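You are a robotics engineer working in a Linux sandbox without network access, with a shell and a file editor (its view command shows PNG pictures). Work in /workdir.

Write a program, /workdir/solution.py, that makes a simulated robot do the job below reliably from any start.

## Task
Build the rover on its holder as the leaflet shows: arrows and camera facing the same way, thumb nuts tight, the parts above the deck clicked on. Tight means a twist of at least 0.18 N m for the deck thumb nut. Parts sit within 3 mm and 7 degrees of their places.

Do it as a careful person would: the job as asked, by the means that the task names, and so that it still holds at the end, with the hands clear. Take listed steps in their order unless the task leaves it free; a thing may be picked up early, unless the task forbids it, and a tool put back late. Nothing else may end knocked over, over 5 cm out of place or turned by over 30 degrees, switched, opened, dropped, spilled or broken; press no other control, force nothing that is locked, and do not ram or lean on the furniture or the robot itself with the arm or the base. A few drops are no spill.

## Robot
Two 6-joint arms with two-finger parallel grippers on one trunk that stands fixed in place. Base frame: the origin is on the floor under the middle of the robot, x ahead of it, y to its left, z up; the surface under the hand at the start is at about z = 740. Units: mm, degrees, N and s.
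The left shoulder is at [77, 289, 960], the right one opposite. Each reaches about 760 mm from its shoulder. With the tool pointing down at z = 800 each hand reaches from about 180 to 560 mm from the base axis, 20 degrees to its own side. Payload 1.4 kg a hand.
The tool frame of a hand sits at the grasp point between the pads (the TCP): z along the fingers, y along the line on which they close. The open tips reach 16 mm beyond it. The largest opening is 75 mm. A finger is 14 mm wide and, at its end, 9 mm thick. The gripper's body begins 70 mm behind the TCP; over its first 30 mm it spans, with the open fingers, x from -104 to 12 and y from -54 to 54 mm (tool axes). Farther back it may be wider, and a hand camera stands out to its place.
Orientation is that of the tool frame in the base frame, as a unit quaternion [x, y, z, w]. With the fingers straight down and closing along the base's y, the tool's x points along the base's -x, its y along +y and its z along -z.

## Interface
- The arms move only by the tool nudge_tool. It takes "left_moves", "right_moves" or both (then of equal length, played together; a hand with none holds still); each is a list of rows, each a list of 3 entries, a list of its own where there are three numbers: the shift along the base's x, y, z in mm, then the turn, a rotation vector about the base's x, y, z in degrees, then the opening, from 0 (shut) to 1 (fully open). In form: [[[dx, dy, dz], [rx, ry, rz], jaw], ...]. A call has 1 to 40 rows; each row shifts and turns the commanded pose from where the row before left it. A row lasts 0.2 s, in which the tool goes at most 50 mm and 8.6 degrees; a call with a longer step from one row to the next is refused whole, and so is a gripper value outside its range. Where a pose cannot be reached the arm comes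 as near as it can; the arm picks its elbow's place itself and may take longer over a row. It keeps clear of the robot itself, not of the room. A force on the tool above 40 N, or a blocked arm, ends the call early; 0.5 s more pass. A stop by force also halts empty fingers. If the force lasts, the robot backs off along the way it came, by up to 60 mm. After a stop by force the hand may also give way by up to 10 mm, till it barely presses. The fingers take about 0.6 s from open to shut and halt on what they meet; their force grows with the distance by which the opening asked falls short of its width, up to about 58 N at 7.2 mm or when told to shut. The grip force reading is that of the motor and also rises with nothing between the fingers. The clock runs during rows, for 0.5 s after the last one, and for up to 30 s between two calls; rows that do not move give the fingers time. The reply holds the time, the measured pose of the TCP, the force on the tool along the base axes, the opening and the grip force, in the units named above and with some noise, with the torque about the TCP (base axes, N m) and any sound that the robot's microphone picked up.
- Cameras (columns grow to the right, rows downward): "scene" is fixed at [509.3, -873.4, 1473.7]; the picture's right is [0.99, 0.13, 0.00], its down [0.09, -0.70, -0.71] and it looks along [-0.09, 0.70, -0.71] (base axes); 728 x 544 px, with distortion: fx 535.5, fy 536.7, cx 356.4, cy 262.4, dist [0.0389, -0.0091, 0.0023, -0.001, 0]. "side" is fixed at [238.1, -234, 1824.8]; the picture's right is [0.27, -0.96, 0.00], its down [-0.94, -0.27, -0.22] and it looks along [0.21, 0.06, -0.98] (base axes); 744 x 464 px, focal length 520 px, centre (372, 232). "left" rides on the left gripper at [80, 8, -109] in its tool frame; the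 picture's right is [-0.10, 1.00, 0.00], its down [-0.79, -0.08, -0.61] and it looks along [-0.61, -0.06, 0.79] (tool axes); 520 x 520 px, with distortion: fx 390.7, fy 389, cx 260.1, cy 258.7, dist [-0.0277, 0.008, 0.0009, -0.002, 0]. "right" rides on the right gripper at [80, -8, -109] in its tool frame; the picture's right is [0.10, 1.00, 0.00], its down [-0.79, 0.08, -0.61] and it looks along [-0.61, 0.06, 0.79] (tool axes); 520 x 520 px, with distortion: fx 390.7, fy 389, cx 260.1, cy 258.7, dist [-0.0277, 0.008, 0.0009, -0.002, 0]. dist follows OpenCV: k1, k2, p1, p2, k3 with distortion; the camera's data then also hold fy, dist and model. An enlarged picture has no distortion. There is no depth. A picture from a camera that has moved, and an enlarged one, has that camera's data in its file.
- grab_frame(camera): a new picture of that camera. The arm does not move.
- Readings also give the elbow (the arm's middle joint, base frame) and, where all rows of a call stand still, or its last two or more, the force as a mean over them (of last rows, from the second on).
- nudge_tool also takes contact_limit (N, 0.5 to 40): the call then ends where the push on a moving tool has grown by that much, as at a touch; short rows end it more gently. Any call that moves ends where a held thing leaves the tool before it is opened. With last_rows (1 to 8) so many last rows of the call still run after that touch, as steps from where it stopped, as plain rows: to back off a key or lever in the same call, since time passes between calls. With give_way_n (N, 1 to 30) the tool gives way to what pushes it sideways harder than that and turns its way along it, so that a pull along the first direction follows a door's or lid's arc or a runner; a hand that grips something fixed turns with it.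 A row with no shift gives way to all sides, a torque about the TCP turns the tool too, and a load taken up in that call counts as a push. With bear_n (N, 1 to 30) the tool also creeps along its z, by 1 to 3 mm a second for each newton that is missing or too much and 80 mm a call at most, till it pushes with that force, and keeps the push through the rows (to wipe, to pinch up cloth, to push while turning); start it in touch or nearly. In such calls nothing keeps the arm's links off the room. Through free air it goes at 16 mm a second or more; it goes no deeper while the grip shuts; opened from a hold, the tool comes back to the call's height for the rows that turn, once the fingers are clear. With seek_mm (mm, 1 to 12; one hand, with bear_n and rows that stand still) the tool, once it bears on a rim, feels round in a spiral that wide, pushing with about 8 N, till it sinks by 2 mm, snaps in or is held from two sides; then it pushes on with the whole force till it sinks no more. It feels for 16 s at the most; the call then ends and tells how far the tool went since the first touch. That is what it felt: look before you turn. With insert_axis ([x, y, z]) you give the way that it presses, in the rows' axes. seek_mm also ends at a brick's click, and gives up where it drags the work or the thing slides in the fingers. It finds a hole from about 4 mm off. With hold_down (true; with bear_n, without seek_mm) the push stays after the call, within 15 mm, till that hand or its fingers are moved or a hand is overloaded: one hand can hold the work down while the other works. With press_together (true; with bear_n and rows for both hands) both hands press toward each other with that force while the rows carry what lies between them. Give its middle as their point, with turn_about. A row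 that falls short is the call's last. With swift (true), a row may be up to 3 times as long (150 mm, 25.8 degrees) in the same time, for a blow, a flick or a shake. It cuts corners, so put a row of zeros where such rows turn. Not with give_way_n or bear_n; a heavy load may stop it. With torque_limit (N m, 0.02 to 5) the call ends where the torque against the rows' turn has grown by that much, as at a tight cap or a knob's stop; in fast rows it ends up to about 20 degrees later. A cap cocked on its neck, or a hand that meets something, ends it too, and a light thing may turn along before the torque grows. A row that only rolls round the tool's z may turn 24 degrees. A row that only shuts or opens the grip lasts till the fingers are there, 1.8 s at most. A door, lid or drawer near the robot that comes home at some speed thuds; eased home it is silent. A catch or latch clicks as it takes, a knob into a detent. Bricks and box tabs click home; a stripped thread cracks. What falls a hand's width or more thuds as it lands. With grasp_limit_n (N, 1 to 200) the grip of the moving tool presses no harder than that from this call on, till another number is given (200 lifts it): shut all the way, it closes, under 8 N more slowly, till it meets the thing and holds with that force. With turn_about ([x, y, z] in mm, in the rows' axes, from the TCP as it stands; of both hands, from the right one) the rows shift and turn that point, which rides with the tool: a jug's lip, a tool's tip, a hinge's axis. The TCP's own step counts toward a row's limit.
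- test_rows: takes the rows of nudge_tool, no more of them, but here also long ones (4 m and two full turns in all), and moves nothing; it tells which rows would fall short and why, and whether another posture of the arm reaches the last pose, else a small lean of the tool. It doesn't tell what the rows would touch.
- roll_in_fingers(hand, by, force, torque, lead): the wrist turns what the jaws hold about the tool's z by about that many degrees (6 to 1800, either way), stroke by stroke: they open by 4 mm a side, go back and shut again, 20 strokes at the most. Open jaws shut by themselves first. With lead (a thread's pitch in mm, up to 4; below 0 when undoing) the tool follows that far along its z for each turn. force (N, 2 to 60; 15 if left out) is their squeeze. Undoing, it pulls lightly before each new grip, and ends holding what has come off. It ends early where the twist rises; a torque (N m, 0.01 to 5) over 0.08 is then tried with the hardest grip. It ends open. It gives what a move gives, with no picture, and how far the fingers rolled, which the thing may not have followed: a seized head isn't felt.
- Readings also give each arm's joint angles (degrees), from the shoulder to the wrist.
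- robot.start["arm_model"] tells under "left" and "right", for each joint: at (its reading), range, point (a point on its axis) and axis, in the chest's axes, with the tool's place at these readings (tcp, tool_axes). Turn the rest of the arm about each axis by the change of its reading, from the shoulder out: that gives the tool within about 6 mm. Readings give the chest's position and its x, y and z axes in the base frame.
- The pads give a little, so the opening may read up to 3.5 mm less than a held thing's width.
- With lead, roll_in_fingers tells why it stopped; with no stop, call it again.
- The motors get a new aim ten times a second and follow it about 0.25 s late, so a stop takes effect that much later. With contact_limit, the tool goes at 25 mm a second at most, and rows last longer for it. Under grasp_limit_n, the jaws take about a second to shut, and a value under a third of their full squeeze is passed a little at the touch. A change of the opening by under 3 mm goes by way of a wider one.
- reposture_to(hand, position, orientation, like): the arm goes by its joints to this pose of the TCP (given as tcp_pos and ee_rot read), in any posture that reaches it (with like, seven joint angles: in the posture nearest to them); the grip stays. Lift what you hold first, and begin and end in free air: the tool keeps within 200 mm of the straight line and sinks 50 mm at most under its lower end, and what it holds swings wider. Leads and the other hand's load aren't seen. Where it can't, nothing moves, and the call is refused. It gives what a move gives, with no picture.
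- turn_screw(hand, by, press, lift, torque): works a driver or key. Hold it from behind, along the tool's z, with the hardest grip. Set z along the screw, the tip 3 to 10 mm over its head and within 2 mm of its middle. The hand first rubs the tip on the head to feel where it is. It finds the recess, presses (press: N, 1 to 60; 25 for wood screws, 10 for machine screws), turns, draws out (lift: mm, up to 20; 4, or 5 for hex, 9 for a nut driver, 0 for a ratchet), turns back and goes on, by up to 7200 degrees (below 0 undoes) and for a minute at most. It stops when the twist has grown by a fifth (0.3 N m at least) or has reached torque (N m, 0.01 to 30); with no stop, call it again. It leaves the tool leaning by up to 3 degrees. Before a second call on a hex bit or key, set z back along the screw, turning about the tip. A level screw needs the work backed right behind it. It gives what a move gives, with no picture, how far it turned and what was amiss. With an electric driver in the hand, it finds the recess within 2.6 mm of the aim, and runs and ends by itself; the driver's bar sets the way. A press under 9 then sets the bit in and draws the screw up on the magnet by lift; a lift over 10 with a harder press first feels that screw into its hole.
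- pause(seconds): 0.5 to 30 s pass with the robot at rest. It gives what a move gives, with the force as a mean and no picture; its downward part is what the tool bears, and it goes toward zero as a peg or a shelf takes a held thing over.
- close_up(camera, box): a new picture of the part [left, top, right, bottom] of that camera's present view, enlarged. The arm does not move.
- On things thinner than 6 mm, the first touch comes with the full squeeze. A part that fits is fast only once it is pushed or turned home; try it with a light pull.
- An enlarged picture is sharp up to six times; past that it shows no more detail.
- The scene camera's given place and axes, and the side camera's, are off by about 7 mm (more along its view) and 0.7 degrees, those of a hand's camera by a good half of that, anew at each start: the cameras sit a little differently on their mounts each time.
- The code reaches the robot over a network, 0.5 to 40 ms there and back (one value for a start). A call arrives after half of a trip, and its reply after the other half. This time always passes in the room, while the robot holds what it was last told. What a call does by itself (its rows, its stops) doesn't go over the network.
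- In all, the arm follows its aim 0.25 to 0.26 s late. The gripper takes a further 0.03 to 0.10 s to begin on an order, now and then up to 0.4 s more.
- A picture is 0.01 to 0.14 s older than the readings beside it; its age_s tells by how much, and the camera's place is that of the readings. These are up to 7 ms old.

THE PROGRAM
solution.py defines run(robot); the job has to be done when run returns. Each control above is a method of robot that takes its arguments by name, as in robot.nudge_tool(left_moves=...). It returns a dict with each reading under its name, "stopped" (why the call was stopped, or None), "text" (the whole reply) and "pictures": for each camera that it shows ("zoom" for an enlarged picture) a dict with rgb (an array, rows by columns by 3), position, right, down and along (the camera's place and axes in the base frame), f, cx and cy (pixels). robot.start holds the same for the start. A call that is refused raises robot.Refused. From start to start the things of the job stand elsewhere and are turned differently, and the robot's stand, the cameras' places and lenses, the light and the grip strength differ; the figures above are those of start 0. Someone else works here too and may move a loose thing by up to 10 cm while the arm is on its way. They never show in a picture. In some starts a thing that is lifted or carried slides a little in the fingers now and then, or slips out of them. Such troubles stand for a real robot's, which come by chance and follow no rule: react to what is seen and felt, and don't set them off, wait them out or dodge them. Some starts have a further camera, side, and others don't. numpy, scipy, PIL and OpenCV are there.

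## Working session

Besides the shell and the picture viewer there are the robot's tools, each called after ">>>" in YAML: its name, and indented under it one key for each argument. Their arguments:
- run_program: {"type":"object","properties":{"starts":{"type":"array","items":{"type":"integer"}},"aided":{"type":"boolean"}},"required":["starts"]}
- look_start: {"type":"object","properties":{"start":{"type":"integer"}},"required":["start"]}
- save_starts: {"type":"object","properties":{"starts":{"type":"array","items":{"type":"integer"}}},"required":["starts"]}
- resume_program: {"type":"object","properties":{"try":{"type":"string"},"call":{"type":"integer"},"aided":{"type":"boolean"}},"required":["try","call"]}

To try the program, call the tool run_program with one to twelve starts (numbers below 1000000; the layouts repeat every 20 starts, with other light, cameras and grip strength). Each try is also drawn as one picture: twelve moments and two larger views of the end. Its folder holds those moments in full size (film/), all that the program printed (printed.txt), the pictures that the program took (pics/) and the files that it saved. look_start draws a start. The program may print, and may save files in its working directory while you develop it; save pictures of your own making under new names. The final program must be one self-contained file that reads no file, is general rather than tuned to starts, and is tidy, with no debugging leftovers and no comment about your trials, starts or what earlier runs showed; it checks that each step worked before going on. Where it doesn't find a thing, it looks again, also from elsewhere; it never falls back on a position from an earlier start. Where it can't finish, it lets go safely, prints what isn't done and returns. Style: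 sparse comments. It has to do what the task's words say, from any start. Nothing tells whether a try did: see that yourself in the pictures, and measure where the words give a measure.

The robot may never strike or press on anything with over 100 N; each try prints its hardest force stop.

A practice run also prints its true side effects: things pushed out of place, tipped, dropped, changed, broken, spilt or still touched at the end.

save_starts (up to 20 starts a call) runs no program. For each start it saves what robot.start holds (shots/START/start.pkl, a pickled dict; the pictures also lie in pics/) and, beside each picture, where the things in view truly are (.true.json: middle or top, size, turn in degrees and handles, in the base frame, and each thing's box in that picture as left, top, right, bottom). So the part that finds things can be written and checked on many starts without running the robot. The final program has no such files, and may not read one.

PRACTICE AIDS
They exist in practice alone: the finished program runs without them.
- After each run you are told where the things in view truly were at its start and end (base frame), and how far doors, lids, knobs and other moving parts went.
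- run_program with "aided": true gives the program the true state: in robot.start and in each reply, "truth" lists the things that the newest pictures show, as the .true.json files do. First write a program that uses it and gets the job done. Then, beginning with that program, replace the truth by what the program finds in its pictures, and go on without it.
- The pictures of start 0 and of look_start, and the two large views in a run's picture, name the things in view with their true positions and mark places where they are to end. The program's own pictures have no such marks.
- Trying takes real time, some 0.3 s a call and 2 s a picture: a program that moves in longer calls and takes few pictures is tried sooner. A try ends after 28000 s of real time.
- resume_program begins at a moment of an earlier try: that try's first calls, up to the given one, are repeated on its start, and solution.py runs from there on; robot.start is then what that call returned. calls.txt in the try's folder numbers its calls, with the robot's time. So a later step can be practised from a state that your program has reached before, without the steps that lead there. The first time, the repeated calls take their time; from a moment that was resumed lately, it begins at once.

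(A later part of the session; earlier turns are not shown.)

```bash
cd /workdir; wc -l src/*.py; cat src/10_base.py src/25_parts.py
```

```text
    87 src/10_base.py
   137 src/20_shape.py
   142 src/25_parts.py
   261 src/30_fit.py
   144 src/35_table.py
   296 src/40_arm.py
   118 src/45_world.py
   309 src/50_plan.py
    45 src/55_steps.py
   144 src/60_survey.py
    66 src/65_seek.py
   147 src/70_skills.py
   159 src/75_fit_in.py
    50 src/80_main.py
  2105 total
"""Builds the rover: finds the parts by fitting their shapes to camera pictures, then fits them in the leaflet's order."""
import functools
import itertools

import cv2
import numpy as np
from scipy.ndimage import distance_transform_edt
from scipy.optimize import least_squares
from scipy.spatial import ConvexHull, cKDTree
from scipy.spatial.transform import Rotation

TABLE = 740.0
UP = np.array([0.0, 0.0, 1.0])
DEG = np.pi / 180


# ---------------------------------------------------------------- poses

def spin(axis, degrees):
    """Rotation matrices about a coordinate axis, for one angle or an array of them."""
    a = np.asarray(degrees, float) * DEG
    i, j = (axis + 1) % 3, (axis + 2) % 3
    R = np.zeros(a.shape + (3, 3))
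    R[..., axis, axis] = 1
    R[..., i, i] = R[..., j, j] = np.cos(a)
    R[..., j, i] = np.sin(a)
    R[..., i, j] = -np.sin(a)
    return R


def pose(p=(0, 0, 0), R=np.eye(3)):
    p, R = np.asarray(p, float), np.asarray(R, float)
    T = np.zeros(np.broadcast_shapes(p.shape[:-1], R.shape[:-2]) + (4, 4))
    T[..., :3, :3], T[..., :3, 3], T[..., 3, 3] = R, p, 1
    return T


def flat(x, y, z, yaw=0.0):
    return pose((x, y, z), spin(2, yaw))


def inv(T):
    R = np.swapaxes(T[..., :3, :3], -1, -2)
    return pose(-(R @ T[..., :3, 3:])[..., 0], R)


def apply(T, X):
    return np.asarray(X, float) @ np.swapaxes(T[..., :3, :3], -1, -2) + (T[:3, 3] if T.ndim == 2 else T[..., None, :3, 3])


def shifted(T, d):
    T = T.copy()
    T[..., :3, 3] += d
    return T


def twist_pose(v):
    """Pose from a shift in mm and a rotation vector in degrees."""
    v = np.asarray(v, float)
    return pose(v[..., :3], Rotation.from_rotvec(v[..., 3:] * DEG).as_matrix())


def pose_twist(T):
    return np.concatenate([T[..., :3, 3], Rotation.from_matrix(T[..., :3, :3]).as_rotvec() / DEG], -1)


def yaw_of(T):
    return np.arctan2(T[1, 0] - T[0, 1], T[0, 0] + T[1, 1]) / DEG


def angle(a, b):
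    return np.arccos(np.clip(np.sum(unit(a) * unit(b), -1), -1, 1)) / DEG


def norm(v):
    return np.linalg.norm(v, axis=-1)


def unit(v):
    v = np.asarray(v, float)
    return v / np.maximum(norm(v), 1e-9)[..., None]


def wrap(a, period=360.0):
    return (a + period / 2) % period - period / 2


# ---------------------------------------------------------------- the kit

X_AXIS, Y_AXIS = np.eye(3)[:2]
Z_TO_Y = pose(R=spin(0, -90))
PLATE = 4.0
CHASSIS_TOP = TABLE + 30
STUDS = [spin(2, way)[:, 0] * 87 for way in (270, 30, 150)]
STUD_TOP = 53.3
DECK_TOP = 44.0
PINS = [(i * 22, 52 + j * 14) for i in (-1, 1) for j in (-1, 1)]


def plate(colour, arrow, thickness):
    """The six-sided plate of chassis and deck, its top at z = 0, its arrow pointing along -y."""
    rim = []
    for k in range(6):
        sides = spin(2, [90 + 60 * k, 150 + 60 * k])[:, :2, 0]
        corner = np.linalg.solve(sides, np.roll([95, 103], k) - 6.2)
        rim += list(corner + 6.2 * spin(2, np.linspace(90, 150, 4) + 60 * k)[:, :2, 0])
    return [Solid([[x, y, z] for x, y in rim for z in (0, -thickness)], colour),
            Mark([[-11, -arrow, 0.1], [11, -arrow, 0.1], [0, -arrow - 20, 0.1]], 'yellow')]


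def pocket(T, hx, hy, height):
    walls = []
    for k, (a, b) in enumerate([(hx, hy), (hy, hx)] * 2):
        section = ((b, 0), (b + 2.65, 0), (b + 2.65, height), (b + 1.4, height), (b, height - 2.1))
        wall = Solid([[x, y, z] for x in (-a - 2.65, a + 2.65) for y, z in section], 'blue')
        walls.append(wall.moved(T @ flat(0, 0, 0, 90 * k)))
    return walls


def peg(half, z0, z1, colour, at=(0, 0)):
    return Solid(np.vstack([square(half, half, z0, at), square(half, half, z1 - 2.4, at),
                            square(half - 1.2, half - 1.2, z1, at)]), colour)


def drive_pieces():
    def axle(y):
        return pose((-11, y, 12.45)) @ Z_TO_Y

    roller = lathe([(2.9, -8.5), (4.5, -3), (4.5, 3), (2.9, 8.5)], 'black', edges='outline', n=10)
    roller = roller.moved(pose((23.15, 0, 0), spin(0, 90)))
    spoke = block(4.7, 2.7, -2.9, 2.9, 'white', (20.7, 0), edges='outline')
    pieces = [block(22.4, 17.4, 0, 24.7, 'black', round_=1.5),
              lathe([(3.7, 17.4), (3.7, 27.8)], 'yellow', edges='walls', n=12).moved(axle(0)),
              lathe([(18.45, 27.8), (18.45, 46.9)], 'white', n=24).moved(axle(0))]
    for k in range(12):
        row = axle(32.9 if k % 2 else 42.9) @ flat(0, 0, 0, 30 * k)
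        pieces += [roller.moved(row), spoke.moved(row @ flat(0, 0, 0, 30))]
    return pieces


def finger(side, gap):
    levels = ((15.4, -7.3, 2.75, 0.2, 2.5), (-11.2, -28.4, 7.6, 0.7, 4), (-58.5, -78, 27.1, 5.3, 10))
    cuts = [[[x, side * (gap / 2 + y), z] for x, y in ((6.8, 0), (6.8, front), (back, inner), (back, outer))]
            for z, back, front, inner, outer in levels]
    return [Solid(cuts[k] + cuts[k + 1], 'black', 'walls') for k in (0, 1)]


@functools.lru_cache(maxsize=None)
def hand_shape(gap):
    """What a hand's camera sees of that hand."""
    return Shape(finger(-1, gap) + finger(1, gap) + [block(58, max(54, gap / 2 + 27), -100, -55, 'black', (-46, 0), edges='none')])


FINGER = Shape(finger(1, 0) + [block(7, 4.5, -20, 16, 'black', (0, 4.5))])
BODY = Shape([block(58, 54, -100, -58, 'black', (-46, 0)), lathe([(38, -100), (38, -205)], 'black', (-44, 0), n=8),
              block(45, 14, -116, -100, 'black', (30, 0)),
              block(13, 25, -26, 1, 'black').moved(pose((80, 0, -109), spin(1, -37.6)))])


class Kind:
    """A sort of thing: its shape, the ways down in which it can rest, and the turns that leave it the same or alike."""

    def __init__(self, name, pieces, downs=(-UP,), period=360, alike=0, two_ended=False):
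        self.name, self.shape, self.period, self.alike = name, Shape(pieces), period, alike
        self.colour = pieces[0].colour
        self.downs = unit(downs)
        self.twins = pose(R=spin(2, np.arange(0, 360, period or 15)))
        if two_ended:
            self.twins = np.vstack([self.twins, self.twins @ pose(2 * self.shape.centre, spin(0, 180))])

    def resting(self, down, x=0.0, y=0.0, yaw=0.0):
        """Its pose with its middle over a place on the table."""
        lean = np.cross(down, -UP)
        axis = unit(lean) if norm(lean) > 1e-6 else X_AXIS
        R = spin(2, yaw) @ Rotation.from_rotvec(axis * angle(down, -UP) * DEG).as_matrix()
        middle = R @ self.shape.centre
        return pose((x - middle[0], y - middle[1], TABLE - (self.shape.points @ R[2]).min()), R)


CHASSIS = Kind('chassis', plate('blue', 48, 5) + pocket(flat(0, -3.9, 0), 34, 17, 8) +
               [wall for k in range(3) for wall in pocket(flat(0, 0, 0, 120 * k) @ flat(0, 72.2, 0), 23.2, 18.3, 7.6)] +
               [lathe([(3, 0), (3, STUD_TOP - 3), (2.2, STUD_TOP)], 'steel', at[:2], n=16) for at in STUDS] +
               [Mark(ring(3.5, 0, (x, 30)), 'any') for x in (-52.5, 52.5)], alike=60)
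DECK = Kind('deck', plate('white', 40, PLATE) + [Mark(ring(3.5, 0, at[:2]), 'any') for at in STUDS] +
            [peg(8, 0, 23, 'white', (0, -2)), peg(4.5, 0, 10, 'white', (50, -22))] +
            [lathe([(3.55, 0), (3.55, 4)], 'yellow', at, n=16) for at in PINS] +
            [lathe([(1.6, 4), (1.6, 9.5), (0.9, 11)], 'yellow', at, n=12) for at in PINS], alike=60)
BATTERY = Kind('battery', [block(32.7, 15.85, 0, 24, 'green', round_=2.4), Mark(square(25.1, 11.1, 24.05), 'white')],
               (-UP, UP, Y_AXIS, -Y_AXIS, X_AXIS, -X_AXIS), 180)
DRIVE = Kind('wheel drive', drive_pieces(),
             ((0, -0.33, -0.94), (0, -0.33, 0.94), -Y_AXIS, Y_AXIS, (-0.94, -0.33, 0), (0.99, 0.1, 0)))
SPACER = Kind('spacer', [lathe([(8, 0), (8, 40)], 'yellow'), Mark(ring(3.55, 40), 'any'), Mark(ring(3.55, 0), 'any', -UP)],
              (-UP, X_AXIS), 0, two_ended=True)
NUT = Kind('thumb nut', [lathe([(13.75, 2), (13.75, 14.4)], 'black', edges='outline'),
                         lathe([(8, 0), (8, 2)], 'black', edges='none', n=12),
                         Mark(ring(4.75, 14.45), 'yellow'), Mark(ring(3.2, 14.45), 'any')], (-UP, UP, X_AXIS), 0)
BUTTON = Kind('stop button', [lathe([(15.05, 0), (15.05, 16.25)], 'yellow'),
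                              lathe([(14.5, 19.8), (15.5, 20.8), (15.5, 26.7), (13.2, 28.8), (7.7, 30.4), (1, 31)], 'red',
                                    edges='outline')], (-UP, UP, X_AXIS), 0)
BOARD = Kind('driver board', [block(28, 20, 0, 1.4, 'green'), block(9.7, 10, 1.4, 17.9, 'steel')] +
             [block(4, 7, 1.4, 7.7, 'white', (x, 0)) for x in (-22.1, 22.1)] +
             [block(11.3, 2, 1.4, 2.7, 'black', (0, y)) for y in (-15.5, 15.5)] +
             [Mark(ring(2.07, 1.4, (x, y - 52), 16), 'any') for x, y in PINS],
             (-UP, UP, (0, 0.86, 0.52), (0, -0.86, 0.52)), 180)
MAST = Kind('mast', [block(17, 17, 0, 30, 'grey', round_=2.9), block(8, 8, 28, 86.2, 'grey', round_=1.3),
                     peg(4.5, 86.2, 95.2, 'grey')], (-UP, X_AXIS, (0.98, 0, 0.19)), 90)
CAMERA = Kind('camera', [block(12.6, 12.6, 0, 16.8, 'black', round_=2), block(17, 8, 16.8, 46, 'black', (0, 2.4), 2),
                         lathe([(7, -13.5), (7, -5.6)], 'black', n=20).moved(pose((0, 0, 31.6)) @ Z_TO_Y)],
              (-UP, UP, X_AXIS, -X_AXIS, (0, 1, 0.07), -Y_AXIS), alike=180)
REST = Kind('wheel rest', [block(115, 20, 0, 20, 'wood')], period=180)
KIT = {BATTERY: 1, DRIVE: 3, SPACER: 3, NUT: 3, BUTTON: 1, BOARD: 1, MAST: 1, CAMERA: 1}
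WEIGHTS = {BATTERY: 1.0, DRIVE: 0.9, DECK: 1.2, MAST: 0.4, CAMERA: 0.3}

# Where each part can be pinched: the point, the axis along which the fingers close, the width, and a cost.
PINCHES = {
    BATTERY: [((0, 0, 18), Y_AXIS, 31.7, 0), ((0, 0, 12), Y_AXIS, 31.7, 0.1), ((0, 0, 18), X_AXIS, 65.4, 1.5),
              ((0, 0, 12), UP, 24, 0.2)],
    DRIVE: [((0, 7, 17.5), X_AXIS, 44.8, 0), ((0, -3, 17.5), X_AXIS, 44.8, 0.3), ((-11, 14.8, 17.5), Y_AXIS, 64.5, 0.7),
            ((-11, 37.9, 14), X_AXIS, 55, 1.0), ((4, 5, 12.35), UP, 24.7, 0.2)],
    SPACER: [((0, 0, 29), Y_AXIS, 16, 0), ((0, 0, 20), Y_AXIS, 16, 0.15)],
    DECK: [((0, -2, 11.5), X_AXIS, 16, 0), ((0, -2, 11.5), Y_AXIS, 16, 0)],
    NUT: [((0, 0, 10.5), Y_AXIS, 27.5, 0)],
    BUTTON: [((0, 0, 11), Y_AXIS, 30.5, 0), ((0, 0, 16), Y_AXIS, 30.5, 0.4)],
    BOARD: [((0, 0, 12.5), Y_AXIS, 20, 0), ((0, 0, 14), X_AXIS, 19.4, 0.4)],
    MAST: [((0, 0, 66), Y_AXIS, 16, 0), ((0, 0, 50), Y_AXIS, 16, 0.1), ((0, 0, 20), Y_AXIS, 34, 0.3)],
    CAMERA: [((0, 2.4, 30), X_AXIS, 34, 0), ((0, -1.5, 31.6), Y_AXIS, 23.9, 0.5)],
}
```

```bash
cd /workdir; cat src/40_arm.py
```

```text
# ---------------------------------------------------------------- the arms

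LOWER = np.array([-148, -88, 24, -88, 2, -118.0])
UPPER = np.array([173, 118, 175, 88, 178, 118.0])
STIFFNESS = np.array([80, 80, 80, 10, 10, 10]) * DEG
FASTEST = np.array([40, 35, 40, 45, 45, 60.0])
LAG = np.array([0.06, 0.06, 0.06, 0.16, 0.16, 0.16])
ROW = 0.2
SPAN = 75.0
FOCAL = 390.0
NO_LOAD = (0.0, np.zeros(3))
TIP = np.array([44.0, 0.0, 166.25])


def chain(side, q):
    """A point on each joint's axis, the axes, and the tool's pose, for joint angles q."""
    q = np.moveaxis(np.asarray(q, float), -1, 0)
    turn = spin(2, side * q[0])
    base = np.broadcast_to([60.0, -300.0 * side, 960.0], turn.shape[:-1])
    shoulder = base + 20 * turn[..., 0]
    elbow = shoulder + 264 * (turn @ spin(1, q[1]))[..., 2]
    wrist = elbow + turn @ spin(1, q[1] + q[2]) @ np.array([-60.0, 0.0, 245.0])
    pitch = turn @ spin(1, q[1] + q[2] + q[3])
    hand = wrist + 74 * pitch[..., 2]
    R = pitch @ spin(0, side * (q[4] - 90)) @ spin(2, side * q[5])
    axes = [side * turn[..., 2]] + [turn[..., 1]] * 3 + [side * pitch[..., 0], side * R[..., 2]]
    return np.stack([base, shoulder, elbow, wrist, hand, hand], -2), np.stack(axes, -2), pose(hand + R @ TIP, R)


def solve(side, T):
    """Joint angles for the tool's pose; the elbow is left straight where it is out of reach."""
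    R = T[..., :3, :3]
    x, y, z = np.moveaxis(T[..., :3, 3] - R @ TIP - [60.0, -300.0 * side, 960.0], -1, 0)
    turn = np.arctan2(y, x) / DEG
    M = spin(2, -turn) @ R
    pitch = wrap(np.arctan2(M[..., 0, 2], M[..., 2, 2]) / DEG - 140) + 140
    M = spin(1, -pitch) @ M
    swing = np.arctan2(-M[..., 1, 2], M[..., 2, 2]) / DEG
    roll = np.arctan2(-M[..., 0, 1], M[..., 0, 0]) / DEG
    r, z = np.hypot(x, y) - 20 - 74 * np.sin(pitch * DEG), z - 74 * np.cos(pitch * DEG)
    upper, fore = 264.0, np.hypot(60, 245)
    bend = np.arccos(np.clip((r * r + z * z - upper ** 2 - fore ** 2) / (2 * upper * fore), -1, 1))
    lift = (np.arctan2(r, z) - np.arctan2(fore * np.sin(bend), upper + fore * np.cos(bend))) / DEG
    elbow = (bend + np.arctan2(60, 245)) / DEG
    return np.stack([side * turn, lift, elbow, pitch - lift - elbow, 90 + side * swing, side * roll], -1)


def leeway(q):
    """Degrees left to the nearest joint's end."""
    return np.minimum(q - LOWER - [0, 0, 1, 0, 0, 0], UPPER - q).min(-1)


def joint_torques(side, q, force, point):
    """Torques in N m that make up a force at a point of the hand."""
    points, axes, _ = chain(side, q)
    return np.sum(axes * np.cross(np.asarray(point)[..., None, :] - points, force), -1) / 1000


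def own_weight(side, q):
    points, axes, T = chain(side, q)
    middles = [(points[..., 1, :] + points[..., 2, :]) / 2, (points[..., 2, :] + points[..., 3, :]) / 2,
               points[..., 3, :], points[..., 4, :], points[..., 4, :] + 70 * T[..., :3, 2]]
    return sum(np.sum(axes * np.cross(middle[..., None, :] - points, -UP), -1) * (np.arange(6) <= k + 1) * mass / 102
               for k, (middle, mass) in enumerate(zip(middles, (1.4, 1.0, 0.45, 0.35, 0.9))))


def friction(side, q):
    """Degrees by which each joint trails its aim; that grows with the joint's load."""
    return [0.33, 0.45, 0.35, 0.5, 0.63, 0.57] + np.abs(own_weight(side, q)) * [0, 0.085, 0.09, 0.3, 0.3, 0]


def camera_pose(picture):
    U, _, V = np.linalg.svd(np.c_[picture['right'], picture['down'], picture['along']])
    return pose(picture['position'], U @ V)


class Errors:
    """How an arm differs from its readings: its stand, its joints' zeros, their flex and slack, its fingers' place."""
    SPREAD = np.r_[20, 20, 10, 1, 1, 3, 0.01, [1.5] * 2, [3] * 3, 0.001, [0.1] * 2, [0.7] * 2, 0.1, [0.06] * 6, [2] * 3, [0.3] * 3]
    USUAL = np.r_[[0] * 12, 0, 0.1, 0.1, 0.7, 0.3, 0, [-0.1] * 6, [0] * 6]

    def __init__(self, values=USUAL):
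        self.values = values
        self.zero, self.flex, self.slack = values[6:24].reshape(3, 6)
        self.stand, self.tip = twist_pose(values[:6]), twist_pose(values[24:])


class Arm:
    """One arm, driven by its joints, with each aim set ahead by what friction and damping hold back."""

    def __init__(self, robot, name):
        self.robot, self.name, self.side = robot, name, 1 if name == 'right' else -1
        self.home = pose([60, -300 * self.side, 960])
        self.errors, self.jaw, self.load, self.sounds = Errors(), SPAN, NO_LOAD, ''
        self.read(robot.start)
        self.aim, self.rows = self.q.copy(), 0
        self.mount = inv(chain(self.side, self.q)[2]) @ camera_pose(robot.start['pictures'][name])
        self.camera, self.wood = self.mount, None

    def read(self, reply):
        p = reply[self.name + '_tcp_pos']
        turned = solve(self.side, pose(p, Rotation.from_quat(reply[self.name + '_ee_rot']).as_matrix()))
        joints = np.delete(reply[self.name + '_joint angles'], 2)
        self.q = solve(self.side, pose(p, chain(self.side, (turned + joints) / 2)[2][:3, :3]))
        self.overstretched = joints[2] < 18
        self.gap, self.stopped, self.text = reply[self.name + '_finger_gap'], reply.get('stopped'), reply.get('text', '')
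        self.torque = np.array(reply[self.name + '_wrist_torque'])
        self.sounds += ' '.join(line for line in self.text.splitlines() if line.startswith('heard'))

    def sag(self, q):
        """What must be added to the aims to bear the arm and its load: a weight at a point in the tool's frame."""
        weight, point = self.load
        T = chain(self.side, q)[2]
        torque = joint_torques(self.side, q, weight * UP, T[..., :3, 3] + T[..., :3, :3] @ point)
        return torque / STIFFNESS - 0.02 * own_weight(self.side, q)

    def strain(self):
        return np.clip((self.aim - self.q - self.sag(self.q)) / friction(self.side, self.q), -1, 1)

    def offsets(self, q, strain, errors):
        return errors.zero + errors.flex * own_weight(self.side, q) + errors.slack * strain

    def tool_at(self, q, strain=0.0, errors=None):
        errors = errors or self.errors
        T = chain(self.side, q + self.offsets(q, strain, errors))[2]
        return self.home @ errors.stand @ inv(self.home) @ T @ errors.tip

    def rough_joints(self, T):
        return solve(self.side, self.home @ inv(self.errors.stand) @ inv(self.home) @ T @ inv(self.errors.tip)) - self.errors.zero

    def joints_for(self, T, strain=0.0):
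        q = self.rough_joints(T)
        true = q + self.errors.zero
        return true - self.offsets(true - self.offsets(q, strain, self.errors), strain, self.errors)

    def nearest_joints(self, tools):
        """Joint angles for tool poses; where a joint would pass its end, the tool leans in or out instead."""
        across = unit(np.cross(tools[:, :3, 3] - self.home[:3, 3], UP))
        leans = np.r_[0, np.outer(np.arange(3, 50, 3), [1, -1]).ravel()]
        turns = Rotation.from_rotvec((leans[:, None, None] * DEG * across).reshape(-1, 3)).as_matrix()
        q = self.joints_for(pose(tools[:, :3, 3], turns.reshape(len(leans), -1, 3, 3) @ tools[:, :3, :3]))
        spare = np.minimum(q - LOWER - [0, 0, 7, 0, 0, 0], UPPER - q)[..., 1:4].min(-1)
        best = np.argmax(np.minimum(spare, 2.5) - 0.01 * np.abs(leans)[:, None], 0)
        return np.clip(q[best, np.arange(len(tools))], LOWER + [2, 2, 3, 2, 2, 2], UPPER - 2)

    @property
    def tool(self):
        return self.tool_at(self.q, self.strain())

    def synchronise(self, q=None):
        """Give the arm an aim outright, so that it is known again; tells whether the arm took it."""
        if q is None:
            self.aim = self.q.copy()
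            q = self.q + self.sag(self.q) + self.overstretched * np.array([0, -18, 28, -12, 0, 0])
        q = np.clip(q, LOWER + 0.3, UPPER - 0.3)
        T = chain(self.side, q)[2]
        try:
            self.read(self.robot.reposture_to(hand=self.name, position=T[:3, 3].tolist(), like=np.insert(q, 2, 0).tolist(),
                                              orientation=Rotation.from_matrix(T[:3, :3]).as_quat().tolist()))
        except self.robot.Refused:
            say('refused reposture')
            return False
        self.aim, self.rows = q, 0
        return True

    def refresh(self, rows=100):
        """The sum of many rows drifts, and a stop of either arm resets both: give the aim outright now and then."""
        if self.rows >= rows:
            self.synchronise(self.aim)

    def send(self, aims, **options):
        """Play joint aims, one for each row, split where a row would be too long; tells whether all were played."""
        path = [self.aim]
        for aim in np.clip(aims, LOWER + 0.3, UPPER - 0.3):
            step = pose_twist(inv(chain(self.side, path[-1])[2]) @ chain(self.side, aim)[2])
            path += list(np.linspace(path[-1], aim, 2 + int(max(norm(step[:3]) / 47, norm(step[3:]) / 8.2)))[1:])
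        T = chain(self.side, path)[2]
        shifts = np.diff(T[:, :3, 3], axis=0)
        turns = Rotation.from_matrix(T[1:, :3, :3] @ T[:-1, :3, :3].transpose(0, 2, 1)).as_rotvec() / DEG
        rows = [[s, t, self.jaw / SPAN] for s, t in zip(shifts.tolist(), turns.tolist())]
        for first in range(0, len(rows), 40):
            self.read(self.robot.nudge_tool(**{self.name + '_moves': rows[first:first + 40]}, **options))
            self.aim = path[min(first + 40, len(rows))]
            self.rows += len(rows[first:first + 40])
            if self.stopped or self.overstretched or 'short by' in self.text:
                stopped = self.stopped or 'out of reach'
                self.synchronise()
                self.stopped = stopped
                return False
        return True

    def follow(self, path, hold=2, **options):
        """Run through joint angles, one for each row."""
        path = np.vstack([self.q, path])
        steps = np.diff(path, axis=0)
        ways = np.sign(steps) * (np.abs(path - self.q).max(0) > 0.1)
        for k in range(1, len(ways)):
            ways[k] = np.where(np.abs(steps[k]) < 0.01, ways[k - 1], ways[k])
        lead = friction(self.side, path[1:])
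        if np.abs(path - self.q).max() < 3:
            lead = np.clip((self.aim - self.q - self.sag(self.q)) * ways, lead, 1.4 * lead)
        aims = path[1:] + self.sag(path[1:]) + lead * ways
        aims[:-1] += (steps[1:] + steps[:-1]) / 2 * LAG / ROW
        return self.send(np.vstack([aims] + [aims[-1]] * hold), **options)

    def paced(self, route, speed):
        """One set of joint angles for each row along a route, easing in and out; speed is in mm a second."""
        route = np.vstack([np.linspace(a, b, 9)[:-1] for a, b in zip([self.q, *route], route)] + [route[-1]])
        T = chain(self.side, route)[2]
        steps = pose_twist(inv(T[:-1]) @ T[1:])
        seconds = np.r_[0, np.cumsum(np.max([norm(steps[:, :3]) / speed, norm(steps[:, 3:]) / min(38, speed / 2.5),
                                             np.max(np.abs(np.diff(route, axis=0)) / FASTEST, 1)], 0))]
        rise, fall = 1 + speed // 90, min(speed / 16, 4)
        k = np.arange(int(seconds[-1] / ROW + (rise + fall) / 2) + 1) + 0.5
        rate = np.minimum(np.minimum((k + 0.3) / rise, k[::-1] / fall), 1)
        at = np.cumsum(rate) / rate.sum() * seconds[-1]
        return np.stack([np.interp(at, seconds, joint) for joint in route.T], 1)

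    def go(self, route, speed=180.0, hold=2, **options):
        return self.follow(self.paced(np.atleast_2d(route), speed), hold, **options)

    def glide(self, targets, speed=70.0, hold=2, point=None):
        """Move the tool along straight lines through the poses; for a point's sake, the wrist does the finest turn."""
        tools = [self.tool]
        for T in targets:
            start, twist = tools[-1], pose_twist(inv(tools[-1]) @ T)
            tools += list(start @ twist_pose(np.linspace(0, 1, 2 + int(norm(twist[:3]) / 12))[1:, None] * twist))
        q = self.joints_for(np.array(tools), self.strain())
        steps = np.diff(q, axis=0)
        strain = np.where(np.abs(steps) > 0.1, np.sign(steps), self.strain())
        q = self.joints_for(np.array(tools[1:]), strain)
        if point is not None and np.abs(q[:, 0] - self.q[0]).max() < 0.3:
            points, axes, _ = chain(self.side, q[-1])
            J = np.vstack([np.cross(axes, point - points).T * DEG, axes.T]) * np.c_[[3, 3, 3, 1, 1, 3]]
            q += np.outer(self.q[0] - q[:, 0], np.r_[1, np.linalg.lstsq(J[:, 1:], -J[:, 0], rcond=None)[0]])
        return self.go(np.clip(q, LOWER, UPPER), speed, hold)

    def pushing(self, force, point, q):
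        """The aims that make a force at a point of the hand, with the joints at q."""
        ways = np.sign(self.joints_for(shifted(self.tool, 3 * unit(force))) - self.joints_for(self.tool))
        return q + self.sag(q) + friction(self.side, q) * ways + joint_torques(self.side, q, force, point) / STIFFNESS

    def push(self, force, point, q=None, rows=4, hold=2):
        aim = self.pushing(force, point, self.q if q is None else q)
        return self.send(np.vstack([np.linspace(self.aim, aim, rows + 1)[1:]] + [aim] * hold))

    def seek(self, force, width):
        """Let the arm feel round for a hole, pressing down."""
        rows = [[[0, 0, 0], [0, 0, 0], self.jaw / SPAN]] * 2
        self.read(self.robot.nudge_tool(**{self.name + '_moves': rows}, bear_n=force, seek_mm=width, insert_axis=[0, 0, -1]))
        self.synchronise()

    def relax(self):
        return self.send(np.linspace(self.aim, self.q + self.sag(self.q), 3)[1:])

    def set_jaw(self, width, rows=1):
        self.jaw = float(np.clip(width, 0, SPAN))
        return self.send([self.aim] * rows)

    def snap(self, point=None, radius=None):
        """A picture, enlarged round a point if one is given, taken once the arm is still."""
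        box = [0, 0, 520, 520]
        if point is not None:
            x, y, z = apply(inv(self.tool @ self.camera), point)
            half = np.clip(FOCAL * radius / max(z, 1), 44, 260)
            middle = np.clip(np.array([x, y]) * FOCAL / max(z, 1) + 260, half, 520 - half)
            box = np.r_[middle - half, middle + half].round().astype(int).tolist()
        for _ in range(3):
            picture = self.robot.close_up(camera=self.name, box=box)['pictures']['zoom']
            before, self.q = self.q, solve(self.side, camera_pose(picture) @ inv(self.mount))
            if norm(np.diff(chain(self.side, [before, self.q])[2][:, :3, 3], axis=0)) < 1.3:
                break
            say('moving', self.q - before)
            self.read(self.robot.pause(seconds=0.5))
        return picture

    def vantages(self, point, distance, slants=(10, 25, 40), rolls=(-40, 0, 40), rise=10):
        """Joint angles from which the camera sees a point just beyond the fingertips."""
        way, slant, roll = (g.ravel() for g in np.meshgrid(np.arange(0, 360, 20.0), slants, rolls))
        sight = spin(2, way) @ spin(1, -slant) @ np.array([[0, 1, 0], [1, 0, 0], [0, 0, -1.0]]) @ spin(2, roll)
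        q = self.joints_for(pose(point - distance * sight[..., 2], sight @ spin(0, -rise)) @ inv(self.camera))
        return q[leeway(q) > 3]

    def calibrate(self, sightings):
        """Fit the errors to sightings: (q, strain, a thing's pose from the camera, its true pose)."""
        q, strain, seen, true = (np.array(column) for column in zip(*sightings))

        def misfit(values):
            off = pose_twist(inv(true) @ self.tool_at(q, strain, Errors(values)) @ self.camera @ seen)
            return np.r_[(off / [0.5, 0.5, 0.6, 0.25, 0.25, 0.15]).ravel(), (values - Errors.USUAL) / Errors.SPREAD]

        result = least_squares(misfit, self.errors.values, x_scale=Errors.SPREAD, loss='soft_l1', f_scale=2.0, max_nfev=12)
        self.errors = Errors(result.x)
        return result.fun[:6 * len(q)].reshape(-1, 6)
```

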